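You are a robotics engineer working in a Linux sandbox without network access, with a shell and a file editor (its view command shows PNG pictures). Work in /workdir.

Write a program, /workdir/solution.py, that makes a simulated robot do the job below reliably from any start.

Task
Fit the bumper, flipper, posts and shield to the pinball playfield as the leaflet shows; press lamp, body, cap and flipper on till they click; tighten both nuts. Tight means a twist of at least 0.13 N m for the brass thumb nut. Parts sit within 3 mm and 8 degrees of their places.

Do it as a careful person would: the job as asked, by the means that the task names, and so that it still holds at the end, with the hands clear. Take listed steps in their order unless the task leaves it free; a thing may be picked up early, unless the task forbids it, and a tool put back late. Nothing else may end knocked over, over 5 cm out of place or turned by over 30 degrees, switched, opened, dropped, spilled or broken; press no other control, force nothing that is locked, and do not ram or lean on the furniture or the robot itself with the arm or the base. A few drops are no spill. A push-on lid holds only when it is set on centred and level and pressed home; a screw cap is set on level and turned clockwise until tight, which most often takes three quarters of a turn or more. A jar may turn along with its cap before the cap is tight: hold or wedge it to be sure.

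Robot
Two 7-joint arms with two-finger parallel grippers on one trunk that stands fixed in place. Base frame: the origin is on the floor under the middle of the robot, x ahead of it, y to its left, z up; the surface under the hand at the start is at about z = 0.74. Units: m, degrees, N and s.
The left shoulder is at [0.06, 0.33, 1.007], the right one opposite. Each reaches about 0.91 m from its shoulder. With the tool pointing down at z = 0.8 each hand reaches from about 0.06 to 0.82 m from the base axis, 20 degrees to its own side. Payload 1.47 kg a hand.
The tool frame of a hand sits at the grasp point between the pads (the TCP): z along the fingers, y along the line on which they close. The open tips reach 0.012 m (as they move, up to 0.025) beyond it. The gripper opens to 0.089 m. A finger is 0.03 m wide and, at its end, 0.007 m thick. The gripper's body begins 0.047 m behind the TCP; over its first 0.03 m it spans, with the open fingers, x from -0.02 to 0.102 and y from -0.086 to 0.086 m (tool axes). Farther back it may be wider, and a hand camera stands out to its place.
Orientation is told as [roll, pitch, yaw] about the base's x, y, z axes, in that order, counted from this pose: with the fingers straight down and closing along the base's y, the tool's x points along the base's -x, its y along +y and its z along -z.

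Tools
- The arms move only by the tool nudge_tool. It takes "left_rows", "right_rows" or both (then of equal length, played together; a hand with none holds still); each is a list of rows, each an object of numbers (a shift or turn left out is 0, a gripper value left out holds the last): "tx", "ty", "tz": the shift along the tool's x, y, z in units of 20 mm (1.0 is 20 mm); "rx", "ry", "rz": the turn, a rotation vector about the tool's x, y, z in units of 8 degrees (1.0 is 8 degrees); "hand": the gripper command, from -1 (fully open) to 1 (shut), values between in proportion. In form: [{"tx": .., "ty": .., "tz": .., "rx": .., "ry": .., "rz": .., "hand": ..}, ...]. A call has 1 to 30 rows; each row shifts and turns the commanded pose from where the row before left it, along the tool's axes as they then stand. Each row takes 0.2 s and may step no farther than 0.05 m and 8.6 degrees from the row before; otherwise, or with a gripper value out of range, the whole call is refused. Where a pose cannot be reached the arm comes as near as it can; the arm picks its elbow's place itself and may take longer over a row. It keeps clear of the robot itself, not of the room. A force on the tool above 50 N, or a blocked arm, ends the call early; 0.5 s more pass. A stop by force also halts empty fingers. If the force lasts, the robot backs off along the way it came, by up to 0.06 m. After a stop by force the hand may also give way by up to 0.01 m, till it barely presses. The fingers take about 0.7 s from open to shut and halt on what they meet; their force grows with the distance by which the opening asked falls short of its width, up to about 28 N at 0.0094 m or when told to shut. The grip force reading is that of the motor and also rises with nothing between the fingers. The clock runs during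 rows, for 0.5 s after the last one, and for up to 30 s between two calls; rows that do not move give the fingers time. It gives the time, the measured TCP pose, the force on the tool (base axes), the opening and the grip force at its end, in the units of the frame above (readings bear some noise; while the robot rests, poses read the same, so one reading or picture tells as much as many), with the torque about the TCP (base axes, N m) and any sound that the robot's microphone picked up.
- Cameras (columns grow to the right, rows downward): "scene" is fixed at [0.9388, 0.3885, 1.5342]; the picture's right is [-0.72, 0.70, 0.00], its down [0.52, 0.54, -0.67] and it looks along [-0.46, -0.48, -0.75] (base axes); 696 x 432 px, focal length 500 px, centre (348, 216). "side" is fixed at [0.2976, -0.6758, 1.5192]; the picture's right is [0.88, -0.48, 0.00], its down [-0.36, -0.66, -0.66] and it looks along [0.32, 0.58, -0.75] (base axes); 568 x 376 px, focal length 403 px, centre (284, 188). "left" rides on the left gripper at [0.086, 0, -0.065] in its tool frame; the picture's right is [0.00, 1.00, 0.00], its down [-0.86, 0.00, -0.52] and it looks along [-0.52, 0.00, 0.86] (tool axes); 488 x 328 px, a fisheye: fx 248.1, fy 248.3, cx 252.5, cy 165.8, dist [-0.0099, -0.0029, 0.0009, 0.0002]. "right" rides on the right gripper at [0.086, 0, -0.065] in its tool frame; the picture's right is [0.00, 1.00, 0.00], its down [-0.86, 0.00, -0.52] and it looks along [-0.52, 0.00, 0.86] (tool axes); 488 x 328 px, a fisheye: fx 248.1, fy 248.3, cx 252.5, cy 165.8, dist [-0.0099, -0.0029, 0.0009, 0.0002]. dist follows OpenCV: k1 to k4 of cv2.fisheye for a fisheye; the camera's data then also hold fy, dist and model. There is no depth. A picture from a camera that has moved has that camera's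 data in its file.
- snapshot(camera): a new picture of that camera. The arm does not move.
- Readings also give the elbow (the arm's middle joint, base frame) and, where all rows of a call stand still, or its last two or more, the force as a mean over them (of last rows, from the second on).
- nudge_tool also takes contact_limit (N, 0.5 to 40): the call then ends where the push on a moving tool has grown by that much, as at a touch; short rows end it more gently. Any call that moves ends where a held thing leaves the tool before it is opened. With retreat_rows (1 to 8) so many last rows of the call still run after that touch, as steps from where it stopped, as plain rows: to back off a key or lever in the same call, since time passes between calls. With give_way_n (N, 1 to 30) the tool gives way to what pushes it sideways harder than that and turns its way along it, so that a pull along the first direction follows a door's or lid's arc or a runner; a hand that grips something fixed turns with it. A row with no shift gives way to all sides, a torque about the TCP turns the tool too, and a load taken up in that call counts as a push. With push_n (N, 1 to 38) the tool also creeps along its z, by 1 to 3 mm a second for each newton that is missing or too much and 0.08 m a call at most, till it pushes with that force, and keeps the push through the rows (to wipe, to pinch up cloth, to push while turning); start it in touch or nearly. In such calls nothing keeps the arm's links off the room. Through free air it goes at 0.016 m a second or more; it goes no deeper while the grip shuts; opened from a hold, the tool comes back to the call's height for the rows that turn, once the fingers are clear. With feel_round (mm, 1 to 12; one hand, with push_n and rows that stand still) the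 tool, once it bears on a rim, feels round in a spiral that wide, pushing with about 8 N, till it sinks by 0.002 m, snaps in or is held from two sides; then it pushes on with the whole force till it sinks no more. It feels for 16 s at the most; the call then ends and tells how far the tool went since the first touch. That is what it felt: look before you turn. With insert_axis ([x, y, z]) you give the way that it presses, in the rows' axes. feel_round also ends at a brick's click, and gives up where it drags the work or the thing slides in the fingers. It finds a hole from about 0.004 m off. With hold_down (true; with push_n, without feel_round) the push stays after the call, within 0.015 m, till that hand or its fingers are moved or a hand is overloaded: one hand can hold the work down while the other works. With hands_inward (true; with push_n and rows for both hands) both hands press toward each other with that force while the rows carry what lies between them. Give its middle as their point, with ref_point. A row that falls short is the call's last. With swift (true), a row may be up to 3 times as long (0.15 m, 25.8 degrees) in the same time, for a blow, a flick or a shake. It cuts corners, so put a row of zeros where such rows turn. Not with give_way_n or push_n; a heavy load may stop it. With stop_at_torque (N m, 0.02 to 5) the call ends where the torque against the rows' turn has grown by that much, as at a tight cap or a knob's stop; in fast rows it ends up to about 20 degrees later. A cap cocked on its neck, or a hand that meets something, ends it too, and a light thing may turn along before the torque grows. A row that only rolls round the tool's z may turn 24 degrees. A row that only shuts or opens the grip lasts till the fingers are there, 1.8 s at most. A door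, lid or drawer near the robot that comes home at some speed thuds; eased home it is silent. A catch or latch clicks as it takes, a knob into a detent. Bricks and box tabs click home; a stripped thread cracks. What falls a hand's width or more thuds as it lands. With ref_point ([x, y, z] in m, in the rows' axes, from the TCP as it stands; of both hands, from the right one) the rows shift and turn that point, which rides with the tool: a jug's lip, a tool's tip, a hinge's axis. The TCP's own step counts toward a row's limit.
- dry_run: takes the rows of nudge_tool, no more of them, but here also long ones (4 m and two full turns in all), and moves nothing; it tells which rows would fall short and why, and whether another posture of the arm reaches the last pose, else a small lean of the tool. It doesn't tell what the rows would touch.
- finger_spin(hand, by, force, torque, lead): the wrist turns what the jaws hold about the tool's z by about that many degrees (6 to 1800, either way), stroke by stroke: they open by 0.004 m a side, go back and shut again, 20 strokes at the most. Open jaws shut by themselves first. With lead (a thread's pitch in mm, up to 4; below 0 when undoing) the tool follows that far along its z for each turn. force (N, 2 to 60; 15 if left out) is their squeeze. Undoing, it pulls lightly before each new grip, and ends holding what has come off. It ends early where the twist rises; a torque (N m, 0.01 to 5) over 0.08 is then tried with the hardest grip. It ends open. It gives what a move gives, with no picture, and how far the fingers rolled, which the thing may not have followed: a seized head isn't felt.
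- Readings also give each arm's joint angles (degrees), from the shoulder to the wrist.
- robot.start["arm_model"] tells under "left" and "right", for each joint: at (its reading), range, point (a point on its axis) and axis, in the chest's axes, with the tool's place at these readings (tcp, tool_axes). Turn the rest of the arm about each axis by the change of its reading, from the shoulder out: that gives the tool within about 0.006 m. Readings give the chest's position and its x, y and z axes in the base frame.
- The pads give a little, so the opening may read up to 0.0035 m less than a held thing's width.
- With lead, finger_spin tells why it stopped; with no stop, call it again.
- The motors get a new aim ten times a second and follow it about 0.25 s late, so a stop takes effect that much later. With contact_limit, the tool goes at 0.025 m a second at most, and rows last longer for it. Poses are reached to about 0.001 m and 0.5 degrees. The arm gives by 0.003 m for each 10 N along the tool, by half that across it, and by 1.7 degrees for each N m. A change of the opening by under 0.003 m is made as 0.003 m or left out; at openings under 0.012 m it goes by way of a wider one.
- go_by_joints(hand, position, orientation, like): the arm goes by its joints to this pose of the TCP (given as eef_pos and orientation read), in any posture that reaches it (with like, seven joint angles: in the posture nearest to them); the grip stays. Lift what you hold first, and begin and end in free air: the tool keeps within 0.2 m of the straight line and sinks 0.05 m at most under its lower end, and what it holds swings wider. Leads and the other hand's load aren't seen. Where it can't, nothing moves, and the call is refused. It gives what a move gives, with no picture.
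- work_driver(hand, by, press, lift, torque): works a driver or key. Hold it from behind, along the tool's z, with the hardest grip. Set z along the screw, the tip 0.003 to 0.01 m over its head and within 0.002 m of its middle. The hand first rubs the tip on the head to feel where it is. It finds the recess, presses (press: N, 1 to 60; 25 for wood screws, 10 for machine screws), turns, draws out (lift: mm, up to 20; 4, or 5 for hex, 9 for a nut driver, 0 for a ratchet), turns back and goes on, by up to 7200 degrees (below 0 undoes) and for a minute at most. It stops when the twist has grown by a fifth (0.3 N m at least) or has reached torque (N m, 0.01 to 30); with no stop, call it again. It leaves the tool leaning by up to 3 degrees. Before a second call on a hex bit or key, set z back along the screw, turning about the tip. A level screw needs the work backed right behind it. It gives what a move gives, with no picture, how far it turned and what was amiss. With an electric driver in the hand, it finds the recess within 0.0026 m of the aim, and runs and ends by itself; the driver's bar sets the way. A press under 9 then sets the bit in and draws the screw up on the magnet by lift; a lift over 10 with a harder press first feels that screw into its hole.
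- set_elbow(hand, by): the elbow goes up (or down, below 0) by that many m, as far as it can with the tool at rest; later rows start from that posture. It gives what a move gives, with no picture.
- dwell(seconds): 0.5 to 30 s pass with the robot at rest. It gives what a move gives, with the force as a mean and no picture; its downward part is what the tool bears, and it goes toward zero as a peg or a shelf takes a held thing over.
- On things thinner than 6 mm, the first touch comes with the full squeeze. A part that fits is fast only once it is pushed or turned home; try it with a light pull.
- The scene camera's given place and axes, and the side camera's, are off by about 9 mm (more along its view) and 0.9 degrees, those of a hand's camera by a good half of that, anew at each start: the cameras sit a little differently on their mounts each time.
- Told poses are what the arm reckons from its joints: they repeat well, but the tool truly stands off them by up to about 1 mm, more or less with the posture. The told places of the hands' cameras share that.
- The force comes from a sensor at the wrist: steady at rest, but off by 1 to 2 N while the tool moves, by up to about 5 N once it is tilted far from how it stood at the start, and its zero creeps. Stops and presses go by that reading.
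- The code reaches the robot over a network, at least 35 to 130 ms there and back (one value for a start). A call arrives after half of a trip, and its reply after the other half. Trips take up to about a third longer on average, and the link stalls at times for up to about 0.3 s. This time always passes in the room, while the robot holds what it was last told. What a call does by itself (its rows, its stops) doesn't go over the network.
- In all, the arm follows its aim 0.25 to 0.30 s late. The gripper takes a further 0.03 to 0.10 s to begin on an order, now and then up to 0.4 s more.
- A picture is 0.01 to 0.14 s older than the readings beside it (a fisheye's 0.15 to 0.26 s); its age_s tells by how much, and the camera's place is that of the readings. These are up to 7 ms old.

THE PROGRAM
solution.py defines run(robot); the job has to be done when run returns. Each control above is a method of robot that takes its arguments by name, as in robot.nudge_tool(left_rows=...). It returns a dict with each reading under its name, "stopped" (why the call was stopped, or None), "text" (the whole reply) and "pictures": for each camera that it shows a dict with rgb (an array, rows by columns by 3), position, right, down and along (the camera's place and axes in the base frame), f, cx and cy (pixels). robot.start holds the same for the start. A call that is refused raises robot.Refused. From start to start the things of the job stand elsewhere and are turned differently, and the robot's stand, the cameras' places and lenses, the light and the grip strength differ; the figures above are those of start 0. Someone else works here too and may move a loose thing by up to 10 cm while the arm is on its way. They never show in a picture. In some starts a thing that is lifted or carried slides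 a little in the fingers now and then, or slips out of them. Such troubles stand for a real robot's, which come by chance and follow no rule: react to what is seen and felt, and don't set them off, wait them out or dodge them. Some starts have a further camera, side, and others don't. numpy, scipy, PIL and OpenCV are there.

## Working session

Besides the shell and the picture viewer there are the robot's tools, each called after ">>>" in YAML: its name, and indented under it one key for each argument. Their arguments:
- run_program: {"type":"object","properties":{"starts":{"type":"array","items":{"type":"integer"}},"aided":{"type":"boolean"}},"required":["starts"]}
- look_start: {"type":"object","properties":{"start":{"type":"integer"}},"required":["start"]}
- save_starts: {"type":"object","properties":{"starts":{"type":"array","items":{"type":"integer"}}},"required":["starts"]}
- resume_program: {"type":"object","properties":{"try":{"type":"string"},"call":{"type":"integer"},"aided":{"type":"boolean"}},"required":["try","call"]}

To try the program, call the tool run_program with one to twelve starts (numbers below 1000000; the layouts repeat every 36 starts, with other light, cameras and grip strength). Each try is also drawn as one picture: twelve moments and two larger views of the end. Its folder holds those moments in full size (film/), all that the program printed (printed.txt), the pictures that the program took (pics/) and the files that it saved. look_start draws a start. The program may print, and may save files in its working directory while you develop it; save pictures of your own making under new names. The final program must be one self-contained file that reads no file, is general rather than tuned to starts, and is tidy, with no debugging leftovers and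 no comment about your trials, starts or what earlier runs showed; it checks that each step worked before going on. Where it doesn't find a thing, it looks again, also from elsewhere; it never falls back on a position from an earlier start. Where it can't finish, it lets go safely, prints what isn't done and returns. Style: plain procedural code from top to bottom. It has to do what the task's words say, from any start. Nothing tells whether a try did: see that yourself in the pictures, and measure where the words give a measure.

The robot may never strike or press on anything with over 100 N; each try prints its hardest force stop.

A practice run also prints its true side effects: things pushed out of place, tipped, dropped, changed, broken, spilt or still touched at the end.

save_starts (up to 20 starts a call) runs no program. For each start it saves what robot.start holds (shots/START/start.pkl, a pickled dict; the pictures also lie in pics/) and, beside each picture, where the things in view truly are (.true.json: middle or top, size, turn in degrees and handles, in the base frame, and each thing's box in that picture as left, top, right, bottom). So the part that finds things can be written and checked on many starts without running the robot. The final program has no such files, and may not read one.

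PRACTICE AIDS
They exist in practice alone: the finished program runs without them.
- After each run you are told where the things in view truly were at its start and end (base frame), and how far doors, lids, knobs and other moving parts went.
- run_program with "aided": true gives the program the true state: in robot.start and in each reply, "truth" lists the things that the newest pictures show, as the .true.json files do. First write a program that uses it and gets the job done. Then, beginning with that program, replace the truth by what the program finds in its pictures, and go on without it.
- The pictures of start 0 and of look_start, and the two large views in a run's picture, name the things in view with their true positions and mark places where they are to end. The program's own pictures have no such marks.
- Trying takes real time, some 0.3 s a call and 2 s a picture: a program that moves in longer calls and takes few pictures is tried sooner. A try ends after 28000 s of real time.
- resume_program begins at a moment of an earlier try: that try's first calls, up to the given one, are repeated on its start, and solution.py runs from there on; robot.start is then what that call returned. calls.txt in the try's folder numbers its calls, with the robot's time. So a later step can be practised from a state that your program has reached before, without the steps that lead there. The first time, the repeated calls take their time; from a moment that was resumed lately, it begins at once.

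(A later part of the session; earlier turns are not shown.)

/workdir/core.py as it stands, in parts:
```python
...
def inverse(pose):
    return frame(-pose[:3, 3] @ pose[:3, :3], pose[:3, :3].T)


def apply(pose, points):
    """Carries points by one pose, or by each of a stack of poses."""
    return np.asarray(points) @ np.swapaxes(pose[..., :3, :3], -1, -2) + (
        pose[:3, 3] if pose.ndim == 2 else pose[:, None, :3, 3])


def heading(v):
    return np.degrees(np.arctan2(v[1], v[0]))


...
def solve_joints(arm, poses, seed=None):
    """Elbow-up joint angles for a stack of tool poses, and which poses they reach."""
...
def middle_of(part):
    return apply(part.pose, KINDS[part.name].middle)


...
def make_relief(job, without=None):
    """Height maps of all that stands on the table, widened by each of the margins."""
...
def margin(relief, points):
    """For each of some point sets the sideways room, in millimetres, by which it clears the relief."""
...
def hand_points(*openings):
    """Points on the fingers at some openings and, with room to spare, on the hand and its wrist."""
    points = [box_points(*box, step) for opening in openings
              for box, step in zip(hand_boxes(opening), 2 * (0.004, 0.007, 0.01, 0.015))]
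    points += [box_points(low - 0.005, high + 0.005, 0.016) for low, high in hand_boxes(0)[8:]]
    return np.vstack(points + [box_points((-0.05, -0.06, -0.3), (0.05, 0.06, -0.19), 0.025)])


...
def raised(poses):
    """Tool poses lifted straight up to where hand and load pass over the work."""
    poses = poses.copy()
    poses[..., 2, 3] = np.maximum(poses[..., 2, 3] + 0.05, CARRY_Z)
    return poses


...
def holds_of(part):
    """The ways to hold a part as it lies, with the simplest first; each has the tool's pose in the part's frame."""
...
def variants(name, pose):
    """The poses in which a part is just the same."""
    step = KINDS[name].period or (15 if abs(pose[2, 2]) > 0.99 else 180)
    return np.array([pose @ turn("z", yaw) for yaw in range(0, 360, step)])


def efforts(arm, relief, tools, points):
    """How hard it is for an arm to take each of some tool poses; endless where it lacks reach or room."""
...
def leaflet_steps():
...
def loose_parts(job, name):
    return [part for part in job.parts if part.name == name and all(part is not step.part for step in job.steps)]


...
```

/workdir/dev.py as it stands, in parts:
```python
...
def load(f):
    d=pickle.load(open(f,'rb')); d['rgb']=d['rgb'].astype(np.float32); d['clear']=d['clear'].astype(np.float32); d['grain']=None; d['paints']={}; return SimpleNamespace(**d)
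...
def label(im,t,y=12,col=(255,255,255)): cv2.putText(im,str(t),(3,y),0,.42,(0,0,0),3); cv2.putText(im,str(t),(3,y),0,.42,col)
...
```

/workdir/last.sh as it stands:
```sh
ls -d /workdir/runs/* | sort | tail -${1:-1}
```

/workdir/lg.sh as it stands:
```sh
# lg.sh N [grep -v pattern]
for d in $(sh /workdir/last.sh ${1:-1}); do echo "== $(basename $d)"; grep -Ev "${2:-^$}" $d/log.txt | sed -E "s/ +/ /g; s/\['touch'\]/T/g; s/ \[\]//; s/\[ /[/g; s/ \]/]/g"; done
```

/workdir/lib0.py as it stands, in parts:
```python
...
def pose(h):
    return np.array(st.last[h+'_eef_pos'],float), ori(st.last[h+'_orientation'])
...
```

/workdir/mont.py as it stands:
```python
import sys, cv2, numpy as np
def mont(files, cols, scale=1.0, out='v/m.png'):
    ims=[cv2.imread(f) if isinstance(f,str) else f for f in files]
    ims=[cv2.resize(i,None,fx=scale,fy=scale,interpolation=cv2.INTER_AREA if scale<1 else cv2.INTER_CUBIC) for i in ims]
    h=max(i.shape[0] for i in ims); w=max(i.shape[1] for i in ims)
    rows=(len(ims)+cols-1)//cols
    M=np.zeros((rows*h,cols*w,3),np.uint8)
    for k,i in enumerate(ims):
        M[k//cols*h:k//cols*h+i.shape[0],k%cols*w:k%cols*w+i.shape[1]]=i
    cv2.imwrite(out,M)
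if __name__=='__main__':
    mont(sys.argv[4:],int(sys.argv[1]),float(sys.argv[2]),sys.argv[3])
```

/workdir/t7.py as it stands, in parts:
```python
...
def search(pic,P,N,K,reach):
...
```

```bash
cd /workdir; sh lg.sh 1 '!!' | cut -c1-420
```

```text
== 019_start5
snug nut 78.0 board [-104.0] z 0.807 hand -29 t 680.6
slow 0.08 went 5 True grip 28.5 nut 77.0 board [-104.0] z 0.807 hand 7 t 687.6
slow 0.11 went 8 True grip 28.3 nut 74.0 board [-104.0] z 0.807 hand 3 t 694.2
slow 0.14 went 16 True grip 27.8 nut 68.0 board [-104.0] z 0.807 hand -4 t 702.2
slow 0.17 went 16 True grip 27.9 nut 68.0 board [-104.0] z 0.807 hand -4 t 709.6
slow 0.2 went 22 True grip 28.3 nut 63.0 board [-104.0] z 0.807 hand -10 t 718.2
slow 0.3 went 34 True grip 28.7 nut 53.0 board [-104.0] z 0.807 hand -23 t 728.1
spin 0.13 nut 51.0 board [-104.0] z 0.807 hand 11 t 743.9 ['fingers rolled: 1.0', 'strokes: 2', 'stopped: the twist at the wrist rose to the torque asked for']
spin 0.16 nut 51.0 board [-104.0] z 0.807 hand 12 t 761.4 ['fingers rolled: 0.0', 'strokes: 2', 'stopped: the twist at the wrist rose to the torque asked for']
spin 0.2 nut 50.0 board [-104.0] z 0.807 hand -24 t 781.1 ['fingers rolled: 58.0', 'strokes: 2', 'stopped: the twist at the wrist rose to the torque asked for']
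spin 0.3 nut 49.0 board [-104.0] z 0.807 hand -78 t 793.8 ['fingers rolled: 90.0', 'strokes: 2']
pace 8 0.2 went 1 True nut 49.0 board [-104.0] z 0.807 hand 10 t 802.4
pace 8 0.3 went 80 False nut 49.0 board [-104.0] z 0.807 hand -69 t 810.7
pace 20 0.3 went 5 True nut 49.0 board [-104.0] z 0.807 hand 6 t 818.6
```

```bash
cd /workdir; f() { awk "/^$2/{f=1} /^$3/{f=0} f" runs/018_start$1/log.txt | grep -Ev "push|twist" | sed -E 's/ +/ /g' | cut -c1-150 | head -$4; echo; }; f 4 spring skirt 14; f 4 cap flipper 6; f 11 "post right direct 5.8" shield 5; f 11 shield nut 5; f 11 nut END 5; f 8 ring lamp 22; grep -A30 thud runs/018_start10/log.txt | grep -Ev "stroke|twist"| sed -E 's/ +/ /g' | cut -c1-150 | head -8; tail -12 runs/018_start10/log.txt | sed -E 's/ +/ /g' | cut -c1-150;  grep -B3 -A8 thud runs/018_start8/log.txt | sed -E 's/ +/ /g' | cut -c1-150
```

```text
spring right direct 3.6 tilts 0 0 t 88.3
 resight 0.02 [ 2. 9. -0. 0. -0. -0.]
 LOST 0.036
 found spring 0.28 [0.754 0.519 0.744] 0
spring NO PLAN
FAILED spring

cap left direct 1.3 tilts 0 0 t 332.9
 resight 0.89 [ 0.4 -0.5 0.1 -0.1 -0. 0. ]
 board 403 0.83 [-0.3 -0.1 -0.1 0.1 0.1 0. ]
 inhand 0.17 [-0.4 -0.3 -0.1 0.1 -0.4 -0. ] true [-0.5 0.9 -5.8] tilt 0
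 touch [-71.8 20. 53.9] F [ 0.2 -0.1 0.6] op 0.0547 ['touch']
 shove [-71.9 19.9 53.6] F [-0.9 -0.2 6.5] op 0.0547 []

post right direct 5.8 tilts 57 57 t 452.1
 resight 0.65 [-0.2 -0.2 0. 0. 0. -0. ]
 board 33 0.47 [-0. -1.3 0. -0. -0. 0.2]
 LOST 0.0151
 set down [ 272.6 -415.6 -34.4] F [ 0.4 -0.2 2.3] op 0.0151 []

shield left direct 4.2 tilts 20 20 t 725.6
 resight 0.83 [-0.2 -0.5 0. 0. 0. -0.1]
 board 48 0.49 [ 0.5 -0.7 0.4 -0. -0. 0.3]
 LOST 0.0627
 set down [ 47.3 -185.3 -16.1] F [ 0. -0.4 0.4] op 0.0627 ['touch']

nut right direct 5.1 tilts 45 45 t 1044.1
 resight 0.91 [-0. 0.1 0. -0. 0. 0. ]
 board 32 0.57 [ 0.6 -1. 0.3 -0. -0. 0.3]
 LOST 0.0193
 set down [ 156.6 -374.3 -34.4] F [ 0.6 -0.7 0. ] op 0.0193 ['touch']

ring left STAGE 10.4 tilts 64 64 t 188.9
 resight 0.26 [ 1.2 -1.1 1.9 -2.9 -0.9 -0.6]
 LOST 0.0189
 found ring 0.31 [0.898 0.106 0.762] 60
 found ring 0.39 [0.896 0.107 0.764] 57
ring left STAGE 10.0 tilts 64 64 t 264.6
 resight 0.3 [ 1. -0.3 0.4 -0.8 -1.2 -0.8]
 LOST 0.0189
 found ring 0.36 [0.899 0.104 0.764] 56
 found ring 0.28 [0.899 0.104 0.764] 56
ring NO PLAN
FAILED ring

 !! 405 ['heard: thud', 'stopped (left hand): the held thing left the tool; the commanded pose is now the measured one']
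 LOST 0.0
 found nut 0.53 [ 0.42 -0.05 0.75] 0
nut left direct 1.7 tilts 0 0 t 609.8
 resight 0.71 [ 3.3 0.2 -0. 0. -0. -0. ]
 board 364 0.75 [ 0. -0.2 0.3 -0.1 0.1 -0.2]
 inhand 0.4 [ 0.8 0.3 -0.4 0.1 0.1 0. ] true [-2.2 0.6 0.4] tilt 180
 touch [102.1 18.5 35.5] F [-0.4 0.1 0.3] op 0.0199 ['touch']
nut right direct 2.6 tilts 0 0 t 810.8
 resight 0.74 [-0.1 -0.2 0. -0. -0. -0. ]
 board 350 0.77 [-0.2 -0. 0.5 -0. 0. 0.3]
 inhand 0.52 [-0.1 0.2 -0.1 -0. 0. -0. ] true [-0.2 0.5 0.2] tilt 0
 touch [108.3 61.9 31.8] F [-1.1 -0.7 -2.7] op 0.0199 ['touch']
 strokes -120 120 20
 stroke 0.33 [107.8 61.8 34.6] F [-0.3 0.1 0.4] op 0.0199 []
 tight 0.000 turns 0.33 +0
 board 168 0.72 [ 0.4 -0. -0.1 0. 0. -0.2]
 seated -0.0 
FAILED nut
END ['nut'] clock 851.7 real 1275 cpu 43
 seated 0.47 true [-0.8 -0.4 -0.5] tilt 0
post right direct 2.8 tilts 0 0 t 727.9
 resight 0.73 [-0.2 0.5 0. 0. 0. 0. ]
 !! 427 ['heard: thud', 'stopped in row 8 (right hand): the held thing left the tool; the commanded pose is now the measured one']
 LOST 0.0
 found post 0.67 [ 0.749 -0.296 0.755] 0
post right direct 2.8 tilts 0 0 t 751.1
 resight 0.69 [ 0.1 -0.2 0. 0. 0. 0. ]
 board 380 0.84 [-0.2 0.1 -0.1 0. 0.1 -0. ]
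 inhand 0.48 [ 0.2 -0.3 0.4 -0. -0.3 -0. ] true [-0.1 0.8 0.9] tilt 0
 touch [108. 62.4 -0.4] F [-0.2 -0.2 0. ] op 0.0145 ['touch']
 board 380 0.85 [ 0.2 -0. 0.3 0. 0. 0. ]
```

```bash
cd /workdir; cat > stat.py <<'E'
import sys,glob,re,collections,numpy as np
R=collections.defaultdict(lambda:collections.defaultdict(list))
for d in sum([sorted(glob.glob(f'runs/{a}_start*')) for a in sys.argv[1:]],[]):
    s=d.split('start')[1]; h=None
    for l in open(d+'/log.txt'):
        w=l.split()
        if re.match(r'[a-z]+ (left|right) (direct|STAGE)',l): h=w[0]; R[h]['n'].append(s)
        elif h and w[0]=='pressed': R[h]['press'].append(w[1]+('' if w[2]=='True' else 'x'))
        elif h and w[0] in('shove','feel'): R[h][w[0]].append(s)
        elif h and w[0] in('resight','inhand','seated'):
            R[h][w[0]].append(float(w[1]))
            m=re.search(r'true \[([^]]*)\] tilt (\d+)',l)
            if m and w[0]=='inhand':
                t=np.array(m[1].split(),float); f=np.array(re.search(r'\[([^]]*)\]',l)[1].split(),float); R[h]['err'].append(t-f[:3])
                if abs(t).max()>1.7 or int(m[2])>3: print('slip?',s,h,' '.join(w))
for h,r in R.items():
    print(h,len(r['n']),*[f"{k} {min(r[k]):.2f}/{np.median(r[k]):.2f}" for k in('resight','inhand','seated') if r[k]],'err',np.mean(r['err'],0).round(1),np.std(r['err'],0).round(1),*[f"{k}: {','.join(r[k])}" for k in('shove','feel','press') if r[k]])
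E
python3 stat.py 018
```

```text
slip? 10 cap inhand 0.82 [ 0.7 -0.3 -1.4 0. 0.1 0. ] true [-0.6 0.2 -2.7] tilt 1
slip? 10 nut inhand 0.4 [ 0.8 0.3 -0.4 0.1 0.1 0. ] true [-2.2 0.6 0.4] tilt 180
slip? 12 ring inhand 0.7 [-0.1 -0.1 -0.8 0.4 -7.2 0.1] true [ 1.2 0.3 -1.1] tilt 4
slip? 4 cap inhand 0.17 [-0.4 -0.3 -0.1 0.1 -0.4 -0. ] true [-0.5 0.9 -5.8] tilt 0
slip? 4 cap inhand 0.17 [-0.1 0.1 -0.1 0. -0.4 0. ] true [-0.2 0.7 -6.2] tilt 1
slip? 4 cap inhand 0.18 [ 0.1 -0.1 -0.4 -0. -0.7 -0. ] true [-0.5 0.5 -6.2] tilt 1
slip? 4 cap inhand 0.25 [ 0.4 -0.1 -0.2 0.1 -0. -0. ] true [-0.4 1.4 -4.2] tilt 0
slip? 6 skirt inhand 0.62 [ 1.1 -0. 0.5 -0.1 0.4 -0. ] true [ 0.9 -1.8 -0.7] tilt 0
slip? 6 lamp inhand 0.52 [ 0.2 -0.2 -0.4 -0. 0.1 0. ] true [ 0.5 0.3 -2. ] tilt 0
slip? 6 flipper inhand 0.69 [ 0.7 0.1 0.7 0.3 -0.1 -0.7] true [ 2.7 -0.4 -0.9] tilt 1
slip? 6 post inhand 0.41 [ 0.2 -0. -0. 0. 0.3 -0. ] true [-0.8 -2. -1.1] tilt 0
slip? 6 post inhand 0.43 [ 0.1 0.1 0. 0. 0. -0. ] true [-0.7 -2.1 -0.1] tilt 1
slip? 6 nut inhand 0.62 [ 0.2 -0.1 0.1 0. 0.3 0. ] true [ 1.1 -1.8 -0.5] tilt 1
slip? 8 lamp inhand 0.46 [-0. -0.3 -0. -0.1 0. -0. ] true [-1. -0.7 -0.2] tilt 4
slip? 8 post inhand 0.38 [ 0.8 -0.5 -0.4 0.1 -0.1 -0. ] true [-1.3 0.7 -2.5] tilt 0
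slip? 9 spring inhand 0.35 [-0.1 0. -0.1 0.1 -0.1 0. ] true [1.9 0.3 0.5] tilt 0
slip? 9 post inhand 0.43 [ 1. -0.2 -0.4 0. 0.1 -0. ] true [-0.2 0.2 -2.5] tilt 0
spring 13 resight 0.02/0.69 inhand 0.29/0.48 seated 0.20/0.29 err [0.8 0.1 0.6] [0.5 0.5 0.2] shove: 1,11,12,5,6,7,9
skirt 12 resight 0.78/0.84 inhand 0.52/0.58 seated 0.54/0.68 err [-0.3  0.1 -0. ] [0.6 0.8 0.5] shove: 5,8
ring 13 resight 0.26/0.71 inhand 0.60/0.69 seated 0.26/0.44 err [0.2 0.1 0.2] [0.7 0.6 0.4] shove: 4
lamp 14 resight 0.00/0.65 inhand 0.30/0.47 seated 0.12/0.22 err [ 0.2 -0.  -0. ] [0.5 0.6 0.7] press: 20x,21,21x,11,21x,21,20,22x,15,15,20x,21,21x,12,16,21x,16
body 13 resight 0.00/0.85 inhand 0.62/0.72 seated 0.69/0.73 err [0.2 0.4 0.1] [0.3 0.4 0.3] press: 20x,22,21x,16,19x,31,20x,13x,12,20x,7,17,21x,26,20x,17,20x,17,20x,6,19x,15,18
cap 12 resight 0.85/0.90 inhand 0.17/0.82 seated 0.78/0.85 err [-0.4  0.4 -1.9] [0.5 0.5 2.2] shove: 10,10,4,4,4,4,4,4,4,4 feel: 10,10,4,4,4,4,4,4,4,4 press: 20x,23,19,20x,22,16,18,17,0,20x,25,17,19x,26,20x,21
flipper 12 resight 0.78/0.84 inhand 0.57/0.74 seated 0.72/0.85 err [ 0.7  0.4 -0.3] [0.8 0.6 0.6] shove: 1,11,4,9 feel: 1 press: 21x,22,20x,23,19,19,19,21x,26,18,19,20x,21,20x,25,18
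post 42 resight 0.41/0.73 inhand 0.33/0.45 seated 0.38/0.52 err [-0.5  0.3 -0.3] [0.6 0.8 0.6] shove: 1,1,11,12,2,2,5,6,8,8,9,9 feel: 2,8,9
shield 16 resight 0.73/0.81 inhand 0.71/0.76 seated 0.68/0.73 err [-0.   0.2 -0.3] [0.6 0.5 0.7]
nut 31 resight 0.59/0.77 inhand 0.35/0.52 seated -0.05/0.52 err [-0.2  0.2  0.1] [0.8 0.7 0.4] shove: 10,4 feel: 10
```

```bash
cd /workdir; ls runs/018_start10/*.pkl | tail -8; cat runs/018_start10/printed.txt | tail -3; tail -14 runs/018_start10/calls.txt | tr '\n' ';'; python3 - <<'E'
from dev import *
fs=sorted(glob.glob('runs/018_start10/*.pkl'))[-8:]
ims=[]
for f in fs:
    v=load(f); im=v.rgb.astype(np.uint8)[...,::-1].copy(); label(im,os.path.basename(f)); ims.append(im)
mont(ims,4)
E
```

```text
runs/018_start10/058__close.pkl
runs/018_start10/059__close.pkl
runs/018_start10/060_nut_pre.pkl
runs/018_start10/061_nut_hov.pkl
runs/018_start10/062_nut_post.pkl
runs/018_start10/063_nut_pre.pkl
runs/018_start10/064_nut_hov.pkl
runs/018_start10/065_nut_post.pkl
Not done: nut
556 834.8 s nudge_tool;557 835.7 s nudge_tool;558 837.5 s nudge_tool;559 838.5 s nudge_tool;560 841.5 s nudge_tool;561 842.5 s nudge_tool;562 843.7 s nudge_tool;563 844.9 s nudge_tool;564 846.1 s nudge_tool;565 847.1 s dwell;566 847.2 s snapshot;567 848.3 s nudge_tool;568 849.1 s go_by_joints;569 851.7 s go_by_joints;
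```

View /workdir/v/m.png

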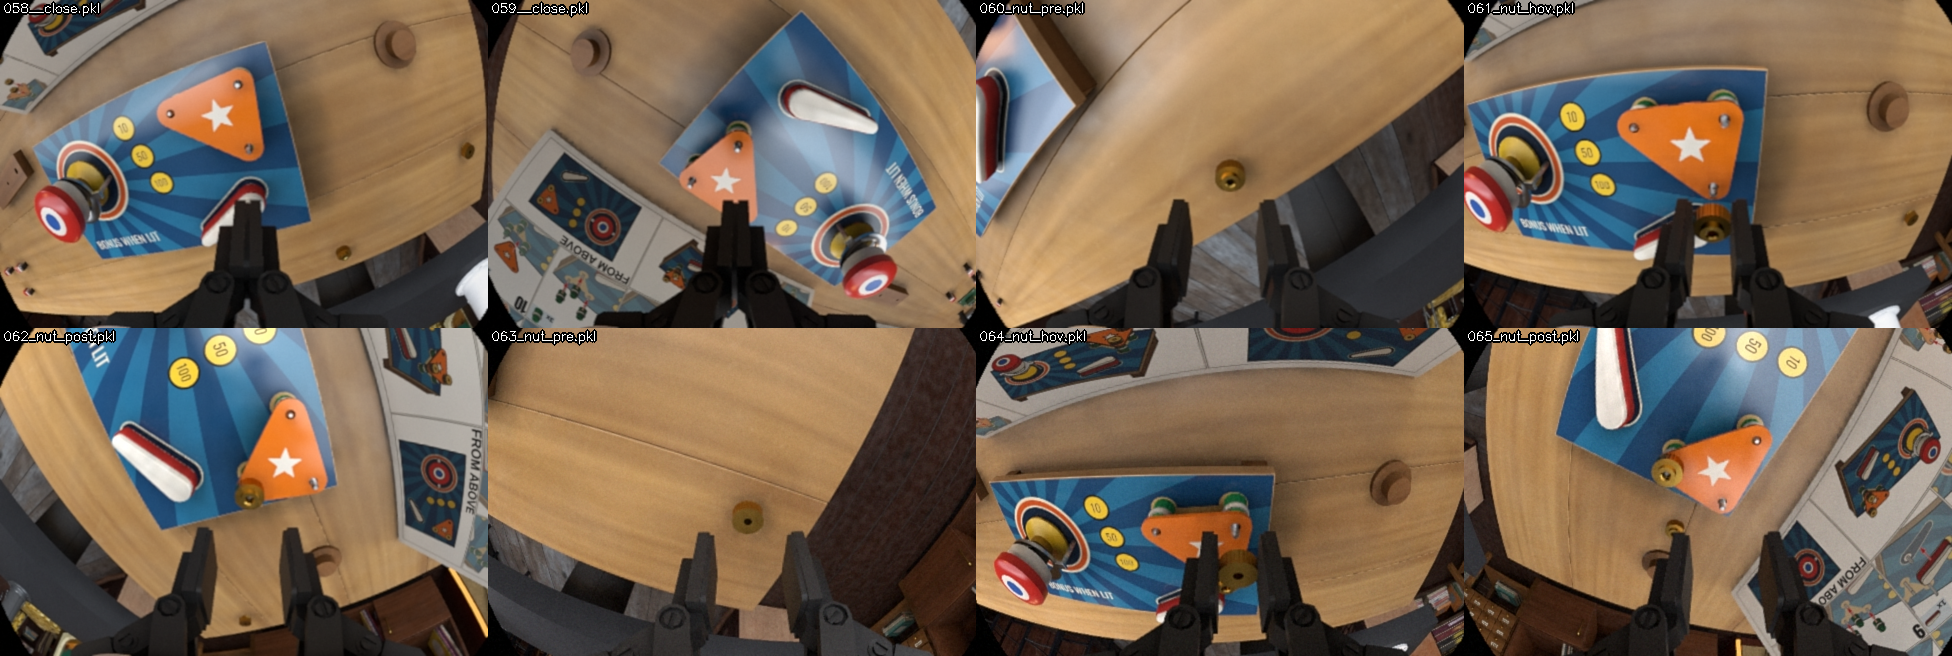

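```bash
cd /workdir; mv stat.py stats.py; cat >> dev.py <<'E'
def offline(run,name=None,k=0):
    "the job as it stood before the k-th step of that name"
    fs=sorted(glob.glob(f'/workdir/runs/{run}/job_*.pk'),key=lambda f:int(f[:-3].split('_')[-1]))
    i=0 if name is None else [s.name for s in leaflet_steps()].index(name)+k
    job=SimpleNamespace(**pickle.load(open(fs[i],'rb'))); return job,job.steps[i]
E
cat > t31.py <<'E'
from dev import *
for a in sys.argv[1:]:
  run,name=a.split(':'); job,step=offline(run,name)
  print(a,'board',job.board[:3,3],heading(job.board[:,0]).round(),[ (l[:2,3],int(heading(l[:,0]))) for l in job.leaflets])
  if not loose_parts(job,name): print('not known'); continue
  part=max(loose_parts(job,name),key=lambda p:p.pose[0,3]); print(name,middle_of(part),'yaw',heading(part.pose[:,0]).round(),'in board',apply(inverse(job.board),part.pose[:3,3]),'clutter',np.sort(np.linalg.norm((job.clutter-middle_of(part))[:,:2],axis=1))[:1])
  relief=make_relief(job,part); starts=variants(name,part.pose) if abs(part.pose[2,2])>0.99 else part.pose[None]
  L=[]
  for hold in holds_of(part):
    if hold.opening-hold.width>0.01: continue
    o=[]
    for arm in job.arms.values():
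        T=starts@hold.tool; q,ok=solve_joints(arm,T); ok2=solve_joints(arm,raised(T))[1]
        P=hand_points(hold.width,hold.opening); e=np.isfinite(efforts(arm,relief,T,P))
        f=margin(relief,apply(T,P[P[:,2]>-0.035]))>0; b=margin(relief,apply(T,P[P[:,2]<=-0.035]))>0
        o.append(''.join(sorted(set('.' if not k else 'r' if not k2 else 'F' if not x else 'B' if not y else '+' if z else 'e' for k,k2,x,y,z in zip(ok,ok2,f,b,e)))))
    if set(''.join(o))!={'.'}: L.append(f"w{hold.width*1e3:.0f} az{heading((part.pose@hold.tool)[:,0]):.0f} t{np.degrees(np.arcsin((part.pose@hold.tool)[2,0])):.0f} x{apply(inverse(hold.tool),hold.point)[0]*1e3:.0f} {'|'.join(o)}")
  print('; '.join(sorted(L)[:22]))
E
python3 t31.py 018_start11:lamp 018_start13:lamp 018_start12:flipper 018_start8:ring; grep -h -B4 "NO PLAN" runs/018_start1[123]/log.txt | cut -c1-100
```

```text
018_start11:lamp board [0.612 0.111 0.774] 6.0 [(array([0.798, 0.056]), 2), (array([0.774, 0.605]), 2)]
lamp [0.76  0.31  0.746] yaw 171.0 in board [ 0.164  0.166 -0.028] clutter [0.088]
w13 az-99 t-10 x0 e|.; w13 az-99 t-10 x8 B|.; w13 az-99 t-20 x11 B|.; w13 az-99 t-28 x11 B|.; w13 az-99 t-36 x12 F|.; w13 az-99 t0 x-0 B|.; w13 az-99 t0 x-8 e|.; w13 az-99 t0 x8 e|.; w13 az-99 t10 x-0 r|.; w13 az-99 t10 x-8 r|.; w13 az-99 t20 x-11 r|.; w13 az81 t-0 x-8 B|.; w13 az81 t-0 x0 e|.; w13 az81 t-0 x8 B|.; w13 az81 t-10 x0 r|.; w13 az81 t-10 x8 r|.; w13 az81 t-20 x11 r|.; w13 az81 t10 x-0 B|.; w13 az81 t10 x-8 B|.; w13 az81 t20 x-11 B|.; w13 az81 t28 x-11 B|.; w13 az81 t36 x-12 F|.
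018_start13:lamp board [ 0.675 -0.056  0.774] -97.0 [(array([0.915, 0.473]), -8), (array([ 0.894, -0.04 ]), -2)]
lamp [ 0.82  -0.074  0.746] yaw 30.0 in board [-0.012  0.136 -0.028] clutter [0.181]
w13 az-60 t57 x-12 F|.; w13 az-60 t64 x-11 F|.
018_start12:flipper board [ 0.65  -0.059  0.774] -102.0 [(array([0.963, 0.449]), -13), (array([ 0.834, -0.121]), -19)]
flipper [ 0.842 -0.431  0.76 ] yaw 61.0 in board [ 0.345  0.261 -0.034] clutter [0.217]
w77 az-29 t20 x-10 .|r; w77 az-29 t20 x-4 .|r; w77 az-29 t20 x3 .|F; w77 az-29 t29 x-2 .|F; w77 az-29 t29 x-8 .|F; w77 az-29 t36 x-8 .|F; w77 az-29 t45 x-8 .|F; w77 az-29 t57 x-9 .|F; w77 az-29 t64 x-8 .|F; w77 az151 t-20 x-3 .|F; w77 az151 t-20 x10 .|r; w77 az151 t-20 x4 .|r; w77 az151 t-29 x2 .|F; w77 az151 t-29 x8 .|F; w77 az151 t-36 x8 .|F
018_start8:ring board [ 0.622 -0.129  0.775] -103.0 [(array([ 0.81 , -0.175]), -12), (array([0.93 , 0.371]), -12)]
ring [0.9   0.105 0.764] yaw -166.0 in board [-0.261  0.232 -0.034] clutter [0.02]
w5 az14 t57 x-0 F|.; w5 az14 t57 x-8 F|.; w5 az14 t57 x8 e|.; w5 az14 t64 x-0 e|.; w5 az14 t64 x-8 e|.; w5 az14 t64 x8 e|.
   inhand 0.69 [-0.1  0.  -0.2 -0.4  0.5 -0.2] true [-0.3 -0.3 -0.2] tilt 0
   touch [-72.1  20.5 -14.3] F [0.  0.1 0.4] op 0.0739 ['touch']
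   board 472 0.93 [ 0.3 -0.1  0.1  0.1  0.1 -0. ]
   seated 0.39 true [-0.2 -1.8  0.2] tilt 7
lamp NO PLAN
--
   pressed 16 True
   eased [-72.7  19.5  45.8] F [ 0.5  0.3 -3.6] op 0.0548 []
   board 452 0.86 [-0.  -0.5 -0.1 -0.   0.   0.1]
   seated 0.85 true [-0.4 -0.3 -0.3] tilt 0
flipper NO PLAN
--
   inhand 0.62 [-0.  -0.2  0.2 -1.1 -0.7  1.4] true [ 0.1 -0.9 -0.4] tilt 1
   touch [-72.4  19.7 -14.6] F [0.6 0.  1.3] op 0.0741 ['touch']
   board 430 0.92 [-0.2 -0.1 -0.4 -0.   0.1  0. ]
   seated 0.38 true [ 0.1  1.1 -0.2] tilt 7
lamp NO PLAN
```

```bash
cd /workdir && ls && ls src && wc -l src/*.py && cat mk.sh build.sh && cat ed.py
```

```text
__pycache__
build.sh
cam.py
core.py
dev.py
ed.py
exp1.py
kin.py
last.sh
lg.sh
lib0.py
mk.sh
mont.py
pics
runs
shots
show.py
solution.py
src
start0
stats.py
t1.py
t10.py
t11.py
t12.py
t13.py
t14.py
t15.py
t16.py
t17.py
t18.py
t19.py
t2.py
t20.py
t21.py
t22.py
t23.py
t24.py
t25.py
t26.py
t27.py
t28.py
t29.py
t3.py
t30.py
t31.py
t4.py
t5.py
t6.py
t7.py
t8.py
t9.py
tr.py
v
vw.py
a_base.py
b_arm.py
c_board.py
d_calib.py
e_shapes.py
f_find.py
g_room.py
h_plan.py
i_look.py
j_hand.py
k_run.py
  157 src/a_base.py
  185 src/b_arm.py
  155 src/c_board.py
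   27 src/d_calib.py
  186 src/e_shapes.py
  286 src/f_find.py
  117 src/g_room.py
  187 src/h_plan.py
  111 src/i_look.py
  259 src/j_hand.py
   80 src/k_run.py
 1750 total
# development build: one file with the dev hooks in
cd /workdir; ./build.sh
(echo 'import sys; sys.path.insert(0,"/workdir"); import dev'; cat core.py) > solution.py
python3 -m pyflakes core.py 2>/dev/null | grep -Ev "'(note|st|keep|heard|true_offset|checkpoint|begin_dev|end_dev)'"
cd /workdir; cat src/[a-y]_*.py > core.py
def sub(p,a,b,new):
    "replaces from the text a up to (not including) b; b None = to the end"
    p='/workdir/src/'+p+'.py'; s=open(p).read(); assert s.count(a)==1,(a,s.count(a)); i=s.index(a); j=len(s) if b is None else s.index(b,i+len(a))
    open(p,'w').write(s[:i]+new+s[j:])
def rep(p,a,new,n=1):
    p='/workdir/src/'+p+'.py'; s=open(p).read(); assert s.count(a)==n,(a,s.count(a)); open(p,'w').write(s.replace(a,new))
```

```bash
cd /workdir && cat src/a_base.py src/b_arm.py
```

```text
"""Assemble the pinball playfield piece as its leaflet shows.

Lengths are in metres and angles in degrees unless a name says otherwise.
Poses are 4 x 4 matrices in the base frame.
"""
import functools
import itertools
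from types import SimpleNamespace

import cv2
import numpy as np
from scipy.ndimage import gaussian_filter1d, maximum_filter1d
from scipy.optimize import least_squares
from scipy.spatial import KDTree
from scipy.spatial.transform import Rotation

MM = 0.001
HANDS = ("left", "right")
TABLE_Z = 0.74
UP = np.array([0.0, 0.0, 1.0])


# ---------------------------------------------------------------- geometry

def unit(v):
    v = np.asarray(v, float)
    return v / (np.linalg.norm(v, axis=-1, keepdims=True) + 1e-12)


def frame(position=(0, 0, 0), rotation=np.eye(3)):
    pose = np.eye(4)
    pose[:3, :3] = rotation
    pose[:3, 3] = position
    return pose


def shift(x=0.0, y=0.0, z=0.0):
    return frame((x, y, z))


def turn(axis, degrees):
    return frame(rotation=Rotation.from_euler(axis, degrees, degrees=True).as_matrix())


def twist(x):
    """The pose given by a shift in millimetres and a rotation vector in degrees."""
    return frame(np.asarray(x[:3]) * MM, Rotation.from_rotvec(np.radians(x[3:6])).as_matrix())


def untwist(pose):
    return np.r_[pose[:3, 3] / MM, np.degrees(Rotation.from_matrix(pose[:3, :3]).as_rotvec())]


def inverse(pose):
    return frame(-pose[:3, 3] @ pose[:3, :3], pose[:3, :3].T)


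def apply(pose, points):
    """Carries points by one pose, or by each of a stack of poses."""
    return np.asarray(points) @ np.swapaxes(pose[..., :3, :3], -1, -2) + (
        pose[:3, 3] if pose.ndim == 2 else pose[:, None, :3, 3])


def heading(v):
    return np.degrees(np.arctan2(v[1], v[0]))


def wrap(degrees):
    return (degrees + 180) % 360 - 180


def upright(x, y, z, yaw=0.0):
    return shift(x, y, z) @ turn("z", yaw)


def arc(centre, radius, count, start=0.0, end=360.0):
    """Points on a circular arc in the plane and their outward normals."""
    angles = np.radians(start + (end - start) * (np.arange(count) + 0.5) / count)
    normals = np.c_[np.cos(angles), np.sin(angles)]
    return np.asarray(centre) + radius * normals, normals


def rounded_outline(centres, radii, step):
    """Points and normals round the hull of circles that are listed anticlockwise."""
    centres = np.array(centres, float)
    count = len(centres)
    sides = []
    for i in range(count):
        span = centres[(i + 1) % count] - centres[i]
        taper = (radii[i] - radii[(i + 1) % count]) / np.linalg.norm(span)
        sides.append(heading(span) - np.degrees(np.arccos(taper)))
    pieces = []
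    for i in range(count):
        sweep = (sides[i] - sides[i - 1]) % 360
        pieces.append(arc(centres[i], radii[i], int(np.radians(sweep) * radii[i] / step) + 1,
                          sides[i - 1], sides[i - 1] + sweep))
        normal = np.array([np.cos(np.radians(sides[i])), np.sin(np.radians(sides[i]))])
        first = centres[i] + radii[i] * normal
        last = centres[(i + 1) % count] + radii[(i + 1) % count] * normal
        points = np.linspace(first, last, int(np.linalg.norm(last - first) / step) + 2)
        pieces.append((points, np.tile(normal, (len(points), 1))))
    return np.vstack([p for p, _ in pieces]), np.vstack([n for _, n in pieces])


def lifted(points, z=0.0):
    return np.c_[points, np.full(len(points), z)]


# ---------------------------------------------------------------- cameras

def make_view(picture):
    axes = np.array([picture["right"], picture["down"], picture["along"]]).T
    told = frame(picture["position"], Rotation.from_matrix(axes).as_matrix())
    return SimpleNamespace(
        rgb=np.asarray(picture["rgb"], np.float32), told=told, pose=told,
        focus=np.array([picture["f"], picture.get("fy", picture["f"])]),
        centre=np.array([picture["cx"], picture["cy"]]), dist=picture.get("dist"),
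        clear=np.ones(picture["rgb"].shape[:2], np.float32), grain=None, paints={}, hand=None)


def to_pixels(view, local):
    """Pixels of points that are given in the camera's own frame."""
    if view.dist is None:
        scale = 1 / np.maximum(local[..., 2], 1e-3)
    else:
        radius = np.hypot(local[..., 0], local[..., 1]) + 1e-12
        angle = np.arctan2(radius, local[..., 2])
        square = np.minimum(angle * angle, 2.0)
        k = view.dist
        scale = angle * (1 + square * (k[0] + square * (k[1] + square * (k[2] + square * k[3])))) / radius
    return view.centre + view.focus * local[..., :2] * scale[..., None]


def project(view, points):
    return to_pixels(view, (np.asarray(points) - view.pose[:3, 3]) @ view.pose[:3, :3])


def sample(image, pixels):
    """Bilinear values of an image at pixels of any array shape; zero outside it."""
    flat = np.ascontiguousarray(pixels, np.float32).reshape(-1, 2)
    padded = np.zeros((-(-len(flat) // 512) * 512, 2), np.float32)
    padded[:len(flat)] = flat
    values = cv2.remap(image, padded.reshape(-1, 512, 2), None, cv2.INTER_LINEAR)
    return values.reshape(len(padded), -1)[:len(flat)].reshape(pixels.shape[:-1] + image.shape[2:])


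def plane_grid(low, high, step, z=0.0):
    """Points of a level grid; rows run along y and columns along x."""
    x, y = np.meshgrid(np.arange(low[0], high[0], step), np.arange(low[1], high[1], step))
    return np.stack([x, y, np.full_like(x, z)], -1)


def flatten(view, grid, blur=0.0):
    """The picture laid onto a grid of points, and where it shows the grid."""
    pixels = project(view, grid)
    rgb = cv2.GaussianBlur(view.rgb, (0, 0), blur) if blur else view.rgb
    return sample(rgb, pixels), sample(view.clear, pixels) > 0.9


# ---------------------------------------------------------------- kinematics

TOOL_DOWN = np.diag([-1.0, 1.0, -1.0, 1.0])
CAMERA_IN_TOOL = shift(0.0864, 0, -0.064) @ turn("y", -31.1) @ turn("z", 90)
FULL_OPENING = 0.0885


def make_arm(start, hand):
    model = {key: np.array(value, float) for key, value in start["arm_model"][hand].items()}
    chest = np.array(start["chest position"])
    return SimpleNamespace(
        name=hand, side=1 if hand == "left" else -1, at=model["at"], limits=model["range"],
        points=model["point"] + chest, axes=unit(model["axis"]), shoulder=model["point"][0] + chest,
        home=frame(model["tcp"] + chest, Rotation.from_matrix(model["tool_axes"].T).as_matrix()),
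        mount=np.eye(4), aim=None, held=None)


def forward(arm, joints):
    """Tool poses, joint places and joint axes for a stack of joint angles."""
    angles = np.radians(joints - arm.at)[..., None, None]
    cross = np.cross(np.eye(3), arm.axes[:, None])
    links = np.zeros((len(joints), 7, 4, 4))
    links[..., :3, :3] = np.sin(angles) * cross + (1 - np.cos(angles)) * (cross @ cross)
    links[..., :3, 3:] = -links[..., :3, :3] @ arm.points[..., None]
    carried = np.stack(list(itertools.accumulate(np.swapaxes(links + np.eye(4), 0, 1), np.matmul)), 1)
    places = carried[..., :3, :3] @ arm.points[..., None] + carried[..., :3, 3:]
    return carried[:, 6] @ arm.home, places[..., 0], (carried[..., :3, :3] @ arm.axes[..., None])[..., 0]


def solve_joints(arm, poses, seed=None):
    """Elbow-up joint angles for a stack of tool poses, and which poses they reach."""
    if seed is None:
        wrist = poses[:, :3, 3] - 0.25 * poses[:, :3, 2] - arm.shoulder
        joints = np.tile([0.0, 15, 0, 115, 0, 70, 0], (len(poses), 1))
        joints[:, 0] = -arm.side * heading(wrist.T)
        rest = np.swapaxes(forward(arm, joints)[0], 1, 2)[:, :3, :3] @ poses[:, :3, :3]
        joints[:, 6] = -arm.side * heading((rest[:, 0, 0] + rest[:, 1, 1], rest[:, 1, 0] - rest[:, 0, 1]))
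    else:
        joints = np.array(np.broadcast_to(seed, (len(poses), 7)), float)
    freedom = np.array([1, 1, 0.5, 1, 1, 1, 1])
    for _ in range(25):
        tool, places, axes = forward(arm, joints)
        spin = Rotation.from_matrix(poses[:, :3, :3] @ np.swapaxes(tool[:, :3, :3], 1, 2)).as_rotvec()
        error = np.c_[poses[:, :3, 3] - tool[:, :3, 3], 0.2 * spin]
        if abs(error).max() < 1e-5:
            break
        rates = np.concatenate([np.cross(axes, tool[:, None, :3, 3] - places), 0.2 * axes], 2) * freedom[:, None]
        pull = np.linalg.solve(np.swapaxes(rates, 1, 2) @ rates + 1e-4 * np.eye(6), error[..., None])
        step = np.degrees((rates @ pull)[..., 0] * freedom)
        joints += step * np.minimum(1, 20 / (abs(step).max(1, keepdims=True) + 1e-9))
        if seed is None:
            joints[:, 6] = wrap(joints[:, 6])
        joints = np.clip(joints, arm.limits[:, 0] + 3, arm.limits[:, 1] - 3)
    return joints, np.linalg.norm(error, axis=1) < 0.0005


def tool_pose(position, azimuth, tilt=0.0, spin=0.0):
    """A hand with its camera toward the azimuth, its fingers swung that way by tilt, then rolled by spin."""
    return upright(*position, azimuth) @ turn("y", -tilt) @ turn("x", 180) @ turn("z", spin)


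def tip_reach(opening):
    """How far the fingertips stand beyond the tool point at an opening."""
    return np.interp(opening / MM, (0, 15, 30, 45, 60, 75, 89), (24.4, 25.1, 24.8, 23.4, 20.9, 17.2, 12)) * MM


def hand_boxes(opening):
    """The hand as boxes (low corner, high corner) in the tool frame; the first eight are its fingers."""
    pad, tip = opening / 2 / MM, tip_reach(opening) / MM
    finger = np.array([[(-15, pad, tip - 7), (15, pad + 7, tip)],
                       [(-15, pad, tip - 40), (15, pad + 14, tip - 7)],
                       [(-15, pad + 2, tip - 55), (15, pad + 24, tip - 40)],
                       [(-12, pad + 2, -80), (12, min(pad + 48, 86), tip - 52)]])
    body = [[(-30, -54, -190), (38, 54, -45)], [(-56, -17, -120), (-30, 17, -82)], [(38, -15, -125), (106, 15, -55)]]
    return np.sort(np.concatenate([finger, finger * (1, -1, 1), body]), 1) * MM


def box_points(low, high, step):
    """Points all over the faces of a box."""
    lines = [np.linspace(a, b, int((b - a) / step) + 2) for a, b in zip(low, high)]
    points = np.stack(np.meshgrid(*lines), -1).reshape(-1, 3)
    return points[((points == low) | (points == high)).any(1)]


# ---------------------------------------------------------------- moving

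def reading(job, arm, name):
    return np.array(job.state[f"{arm.name}_{name}"], float)


def gap_now(job, arm):
    return float(reading(job, arm, "opening"))


def tool_now(job, arm):
    return shift(*reading(job, arm, "eef_pos")) @ turn("xyz", reading(job, arm, "orientation")) @ TOOL_DOWN


def rows_between(start, end, step, turn_step=8.0):
    """Rows for nudge_tool along a straight line with an even turn."""
    change = untwist(inverse(start) @ end)
    count = int(max(np.linalg.norm(change[:3]) * MM / step, np.linalg.norm(change[3:]) / turn_step) - 1e-6) + 1
    rows = []
    for i in range(count):
        ahead = change[:3] @ twist(change * i / count)[:3, :3]
        rows.append(dict(zip(("tx", "ty", "tz", "rx", "ry", "rz"),
                             map(float, np.r_[ahead / 20, change[3:] / 8] / count))))
    return rows


def call(job, control, **arguments):
    """Uses one of the robot's controls and listens for a click; gives the reason if it was stopped."""
    job.state = {**job.state, **getattr(job.robot, control)(**arguments)}
    job.settled = control in ("dwell", "snapshot")
    job.clicked |= "snap" in job.state["text"].partition("heard:")[2].partition("\n")[0]
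    heard(job) #dev
    return job.state["stopped"]


def nudge(job, arm, rows, **options):
    return call(job, "nudge_tool", **{f"{arm.name}_rows": rows}, **options)


def glide(job, arm, pose, step=0.02, **options):
    """Moves the tool straight to a pose; gives the reason if it was stopped."""
    rows = rows_between(arm.aim, pose, step)
    stopped = None
    while rows and not stopped:
        stopped = nudge(job, arm, rows[:30], **options)
        rows = rows[30:]
    arm.aim = tool_now(job, arm) if stopped else pose
    return stopped


def swing(job, arm, pose, joints):
    """Goes to a pose by the joints; False if the robot won't."""
    angles = Rotation.from_matrix((pose @ TOOL_DOWN)[:3, :3]).as_euler("xyz", degrees=True)
    try:
        stopped = call(job, "go_by_joints", hand=arm.name, position=pose[:3, 3].tolist(),
                       orientation=angles.tolist(), like=joints.tolist())
    except job.robot.Refused as e: #dev
        note("   refused", reading(job, arm, "joint angles"), joints.round(), str(e)[:150]) #dev
        return False #dev
    except job.robot.Refused:
        return False
    arm.aim = tool_now(job, arm) if stopped else pose
    return not stopped


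def home_in(job, arm, pose):
    """Makes up for what the tool, in free air, misses a pose by."""
    for _ in range(2):
        if abs(untwist(inverse(pose) @ tool_now(job, arm))).max() > 0.5:
            glide(job, arm, pose @ inverse(tool_now(job, arm)) @ arm.aim)
    arm.aim = pose


def set_opening(job, arm, width):
    nudge(job, arm, [{"hand": float(np.clip(1 - 2 * (width + 0.0005) / 0.089, -1, 1))}])


def look(job, arm):
    """A picture from a hand at rest, with the camera's corrected place."""
    if not job.settled:
        call(job, "dwell", seconds=0.5)
    call(job, "snapshot", camera=arm.name)
    view = make_view(job.state["pictures"][arm.name])
    view.hand, view.tool, view.opening = arm.name, tool_now(job, arm), gap_now(job, arm)
    return mounted(view, arm.mount)


def mounted(view, mount, fingers=True):
    """Gives a hand's view its camera's true place and blanks the lens's rim and the hand itself."""
    view.pose = view.told @ mount
    covered = cv2.morphologyEx(np.uint8(view.rgb.max(-1) < 14), cv2.MORPH_OPEN, np.ones((9, 9)))
    covered[:, 80:-80] = 0
    covered = cv2.dilate(covered, np.ones((7, 7)))
    covered[302:] = 1
    for low, high in hand_boxes(view.opening)[:8 * fingers]:
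        pixels = project(view, apply(view.tool, box_points(low, high, 0.02)))
        cv2.fillConvexPoly(covered, cv2.convexHull(np.int32(pixels.round())), 1)
    view.clear, view.grain = np.float32(1 - covered), None
    return view
```

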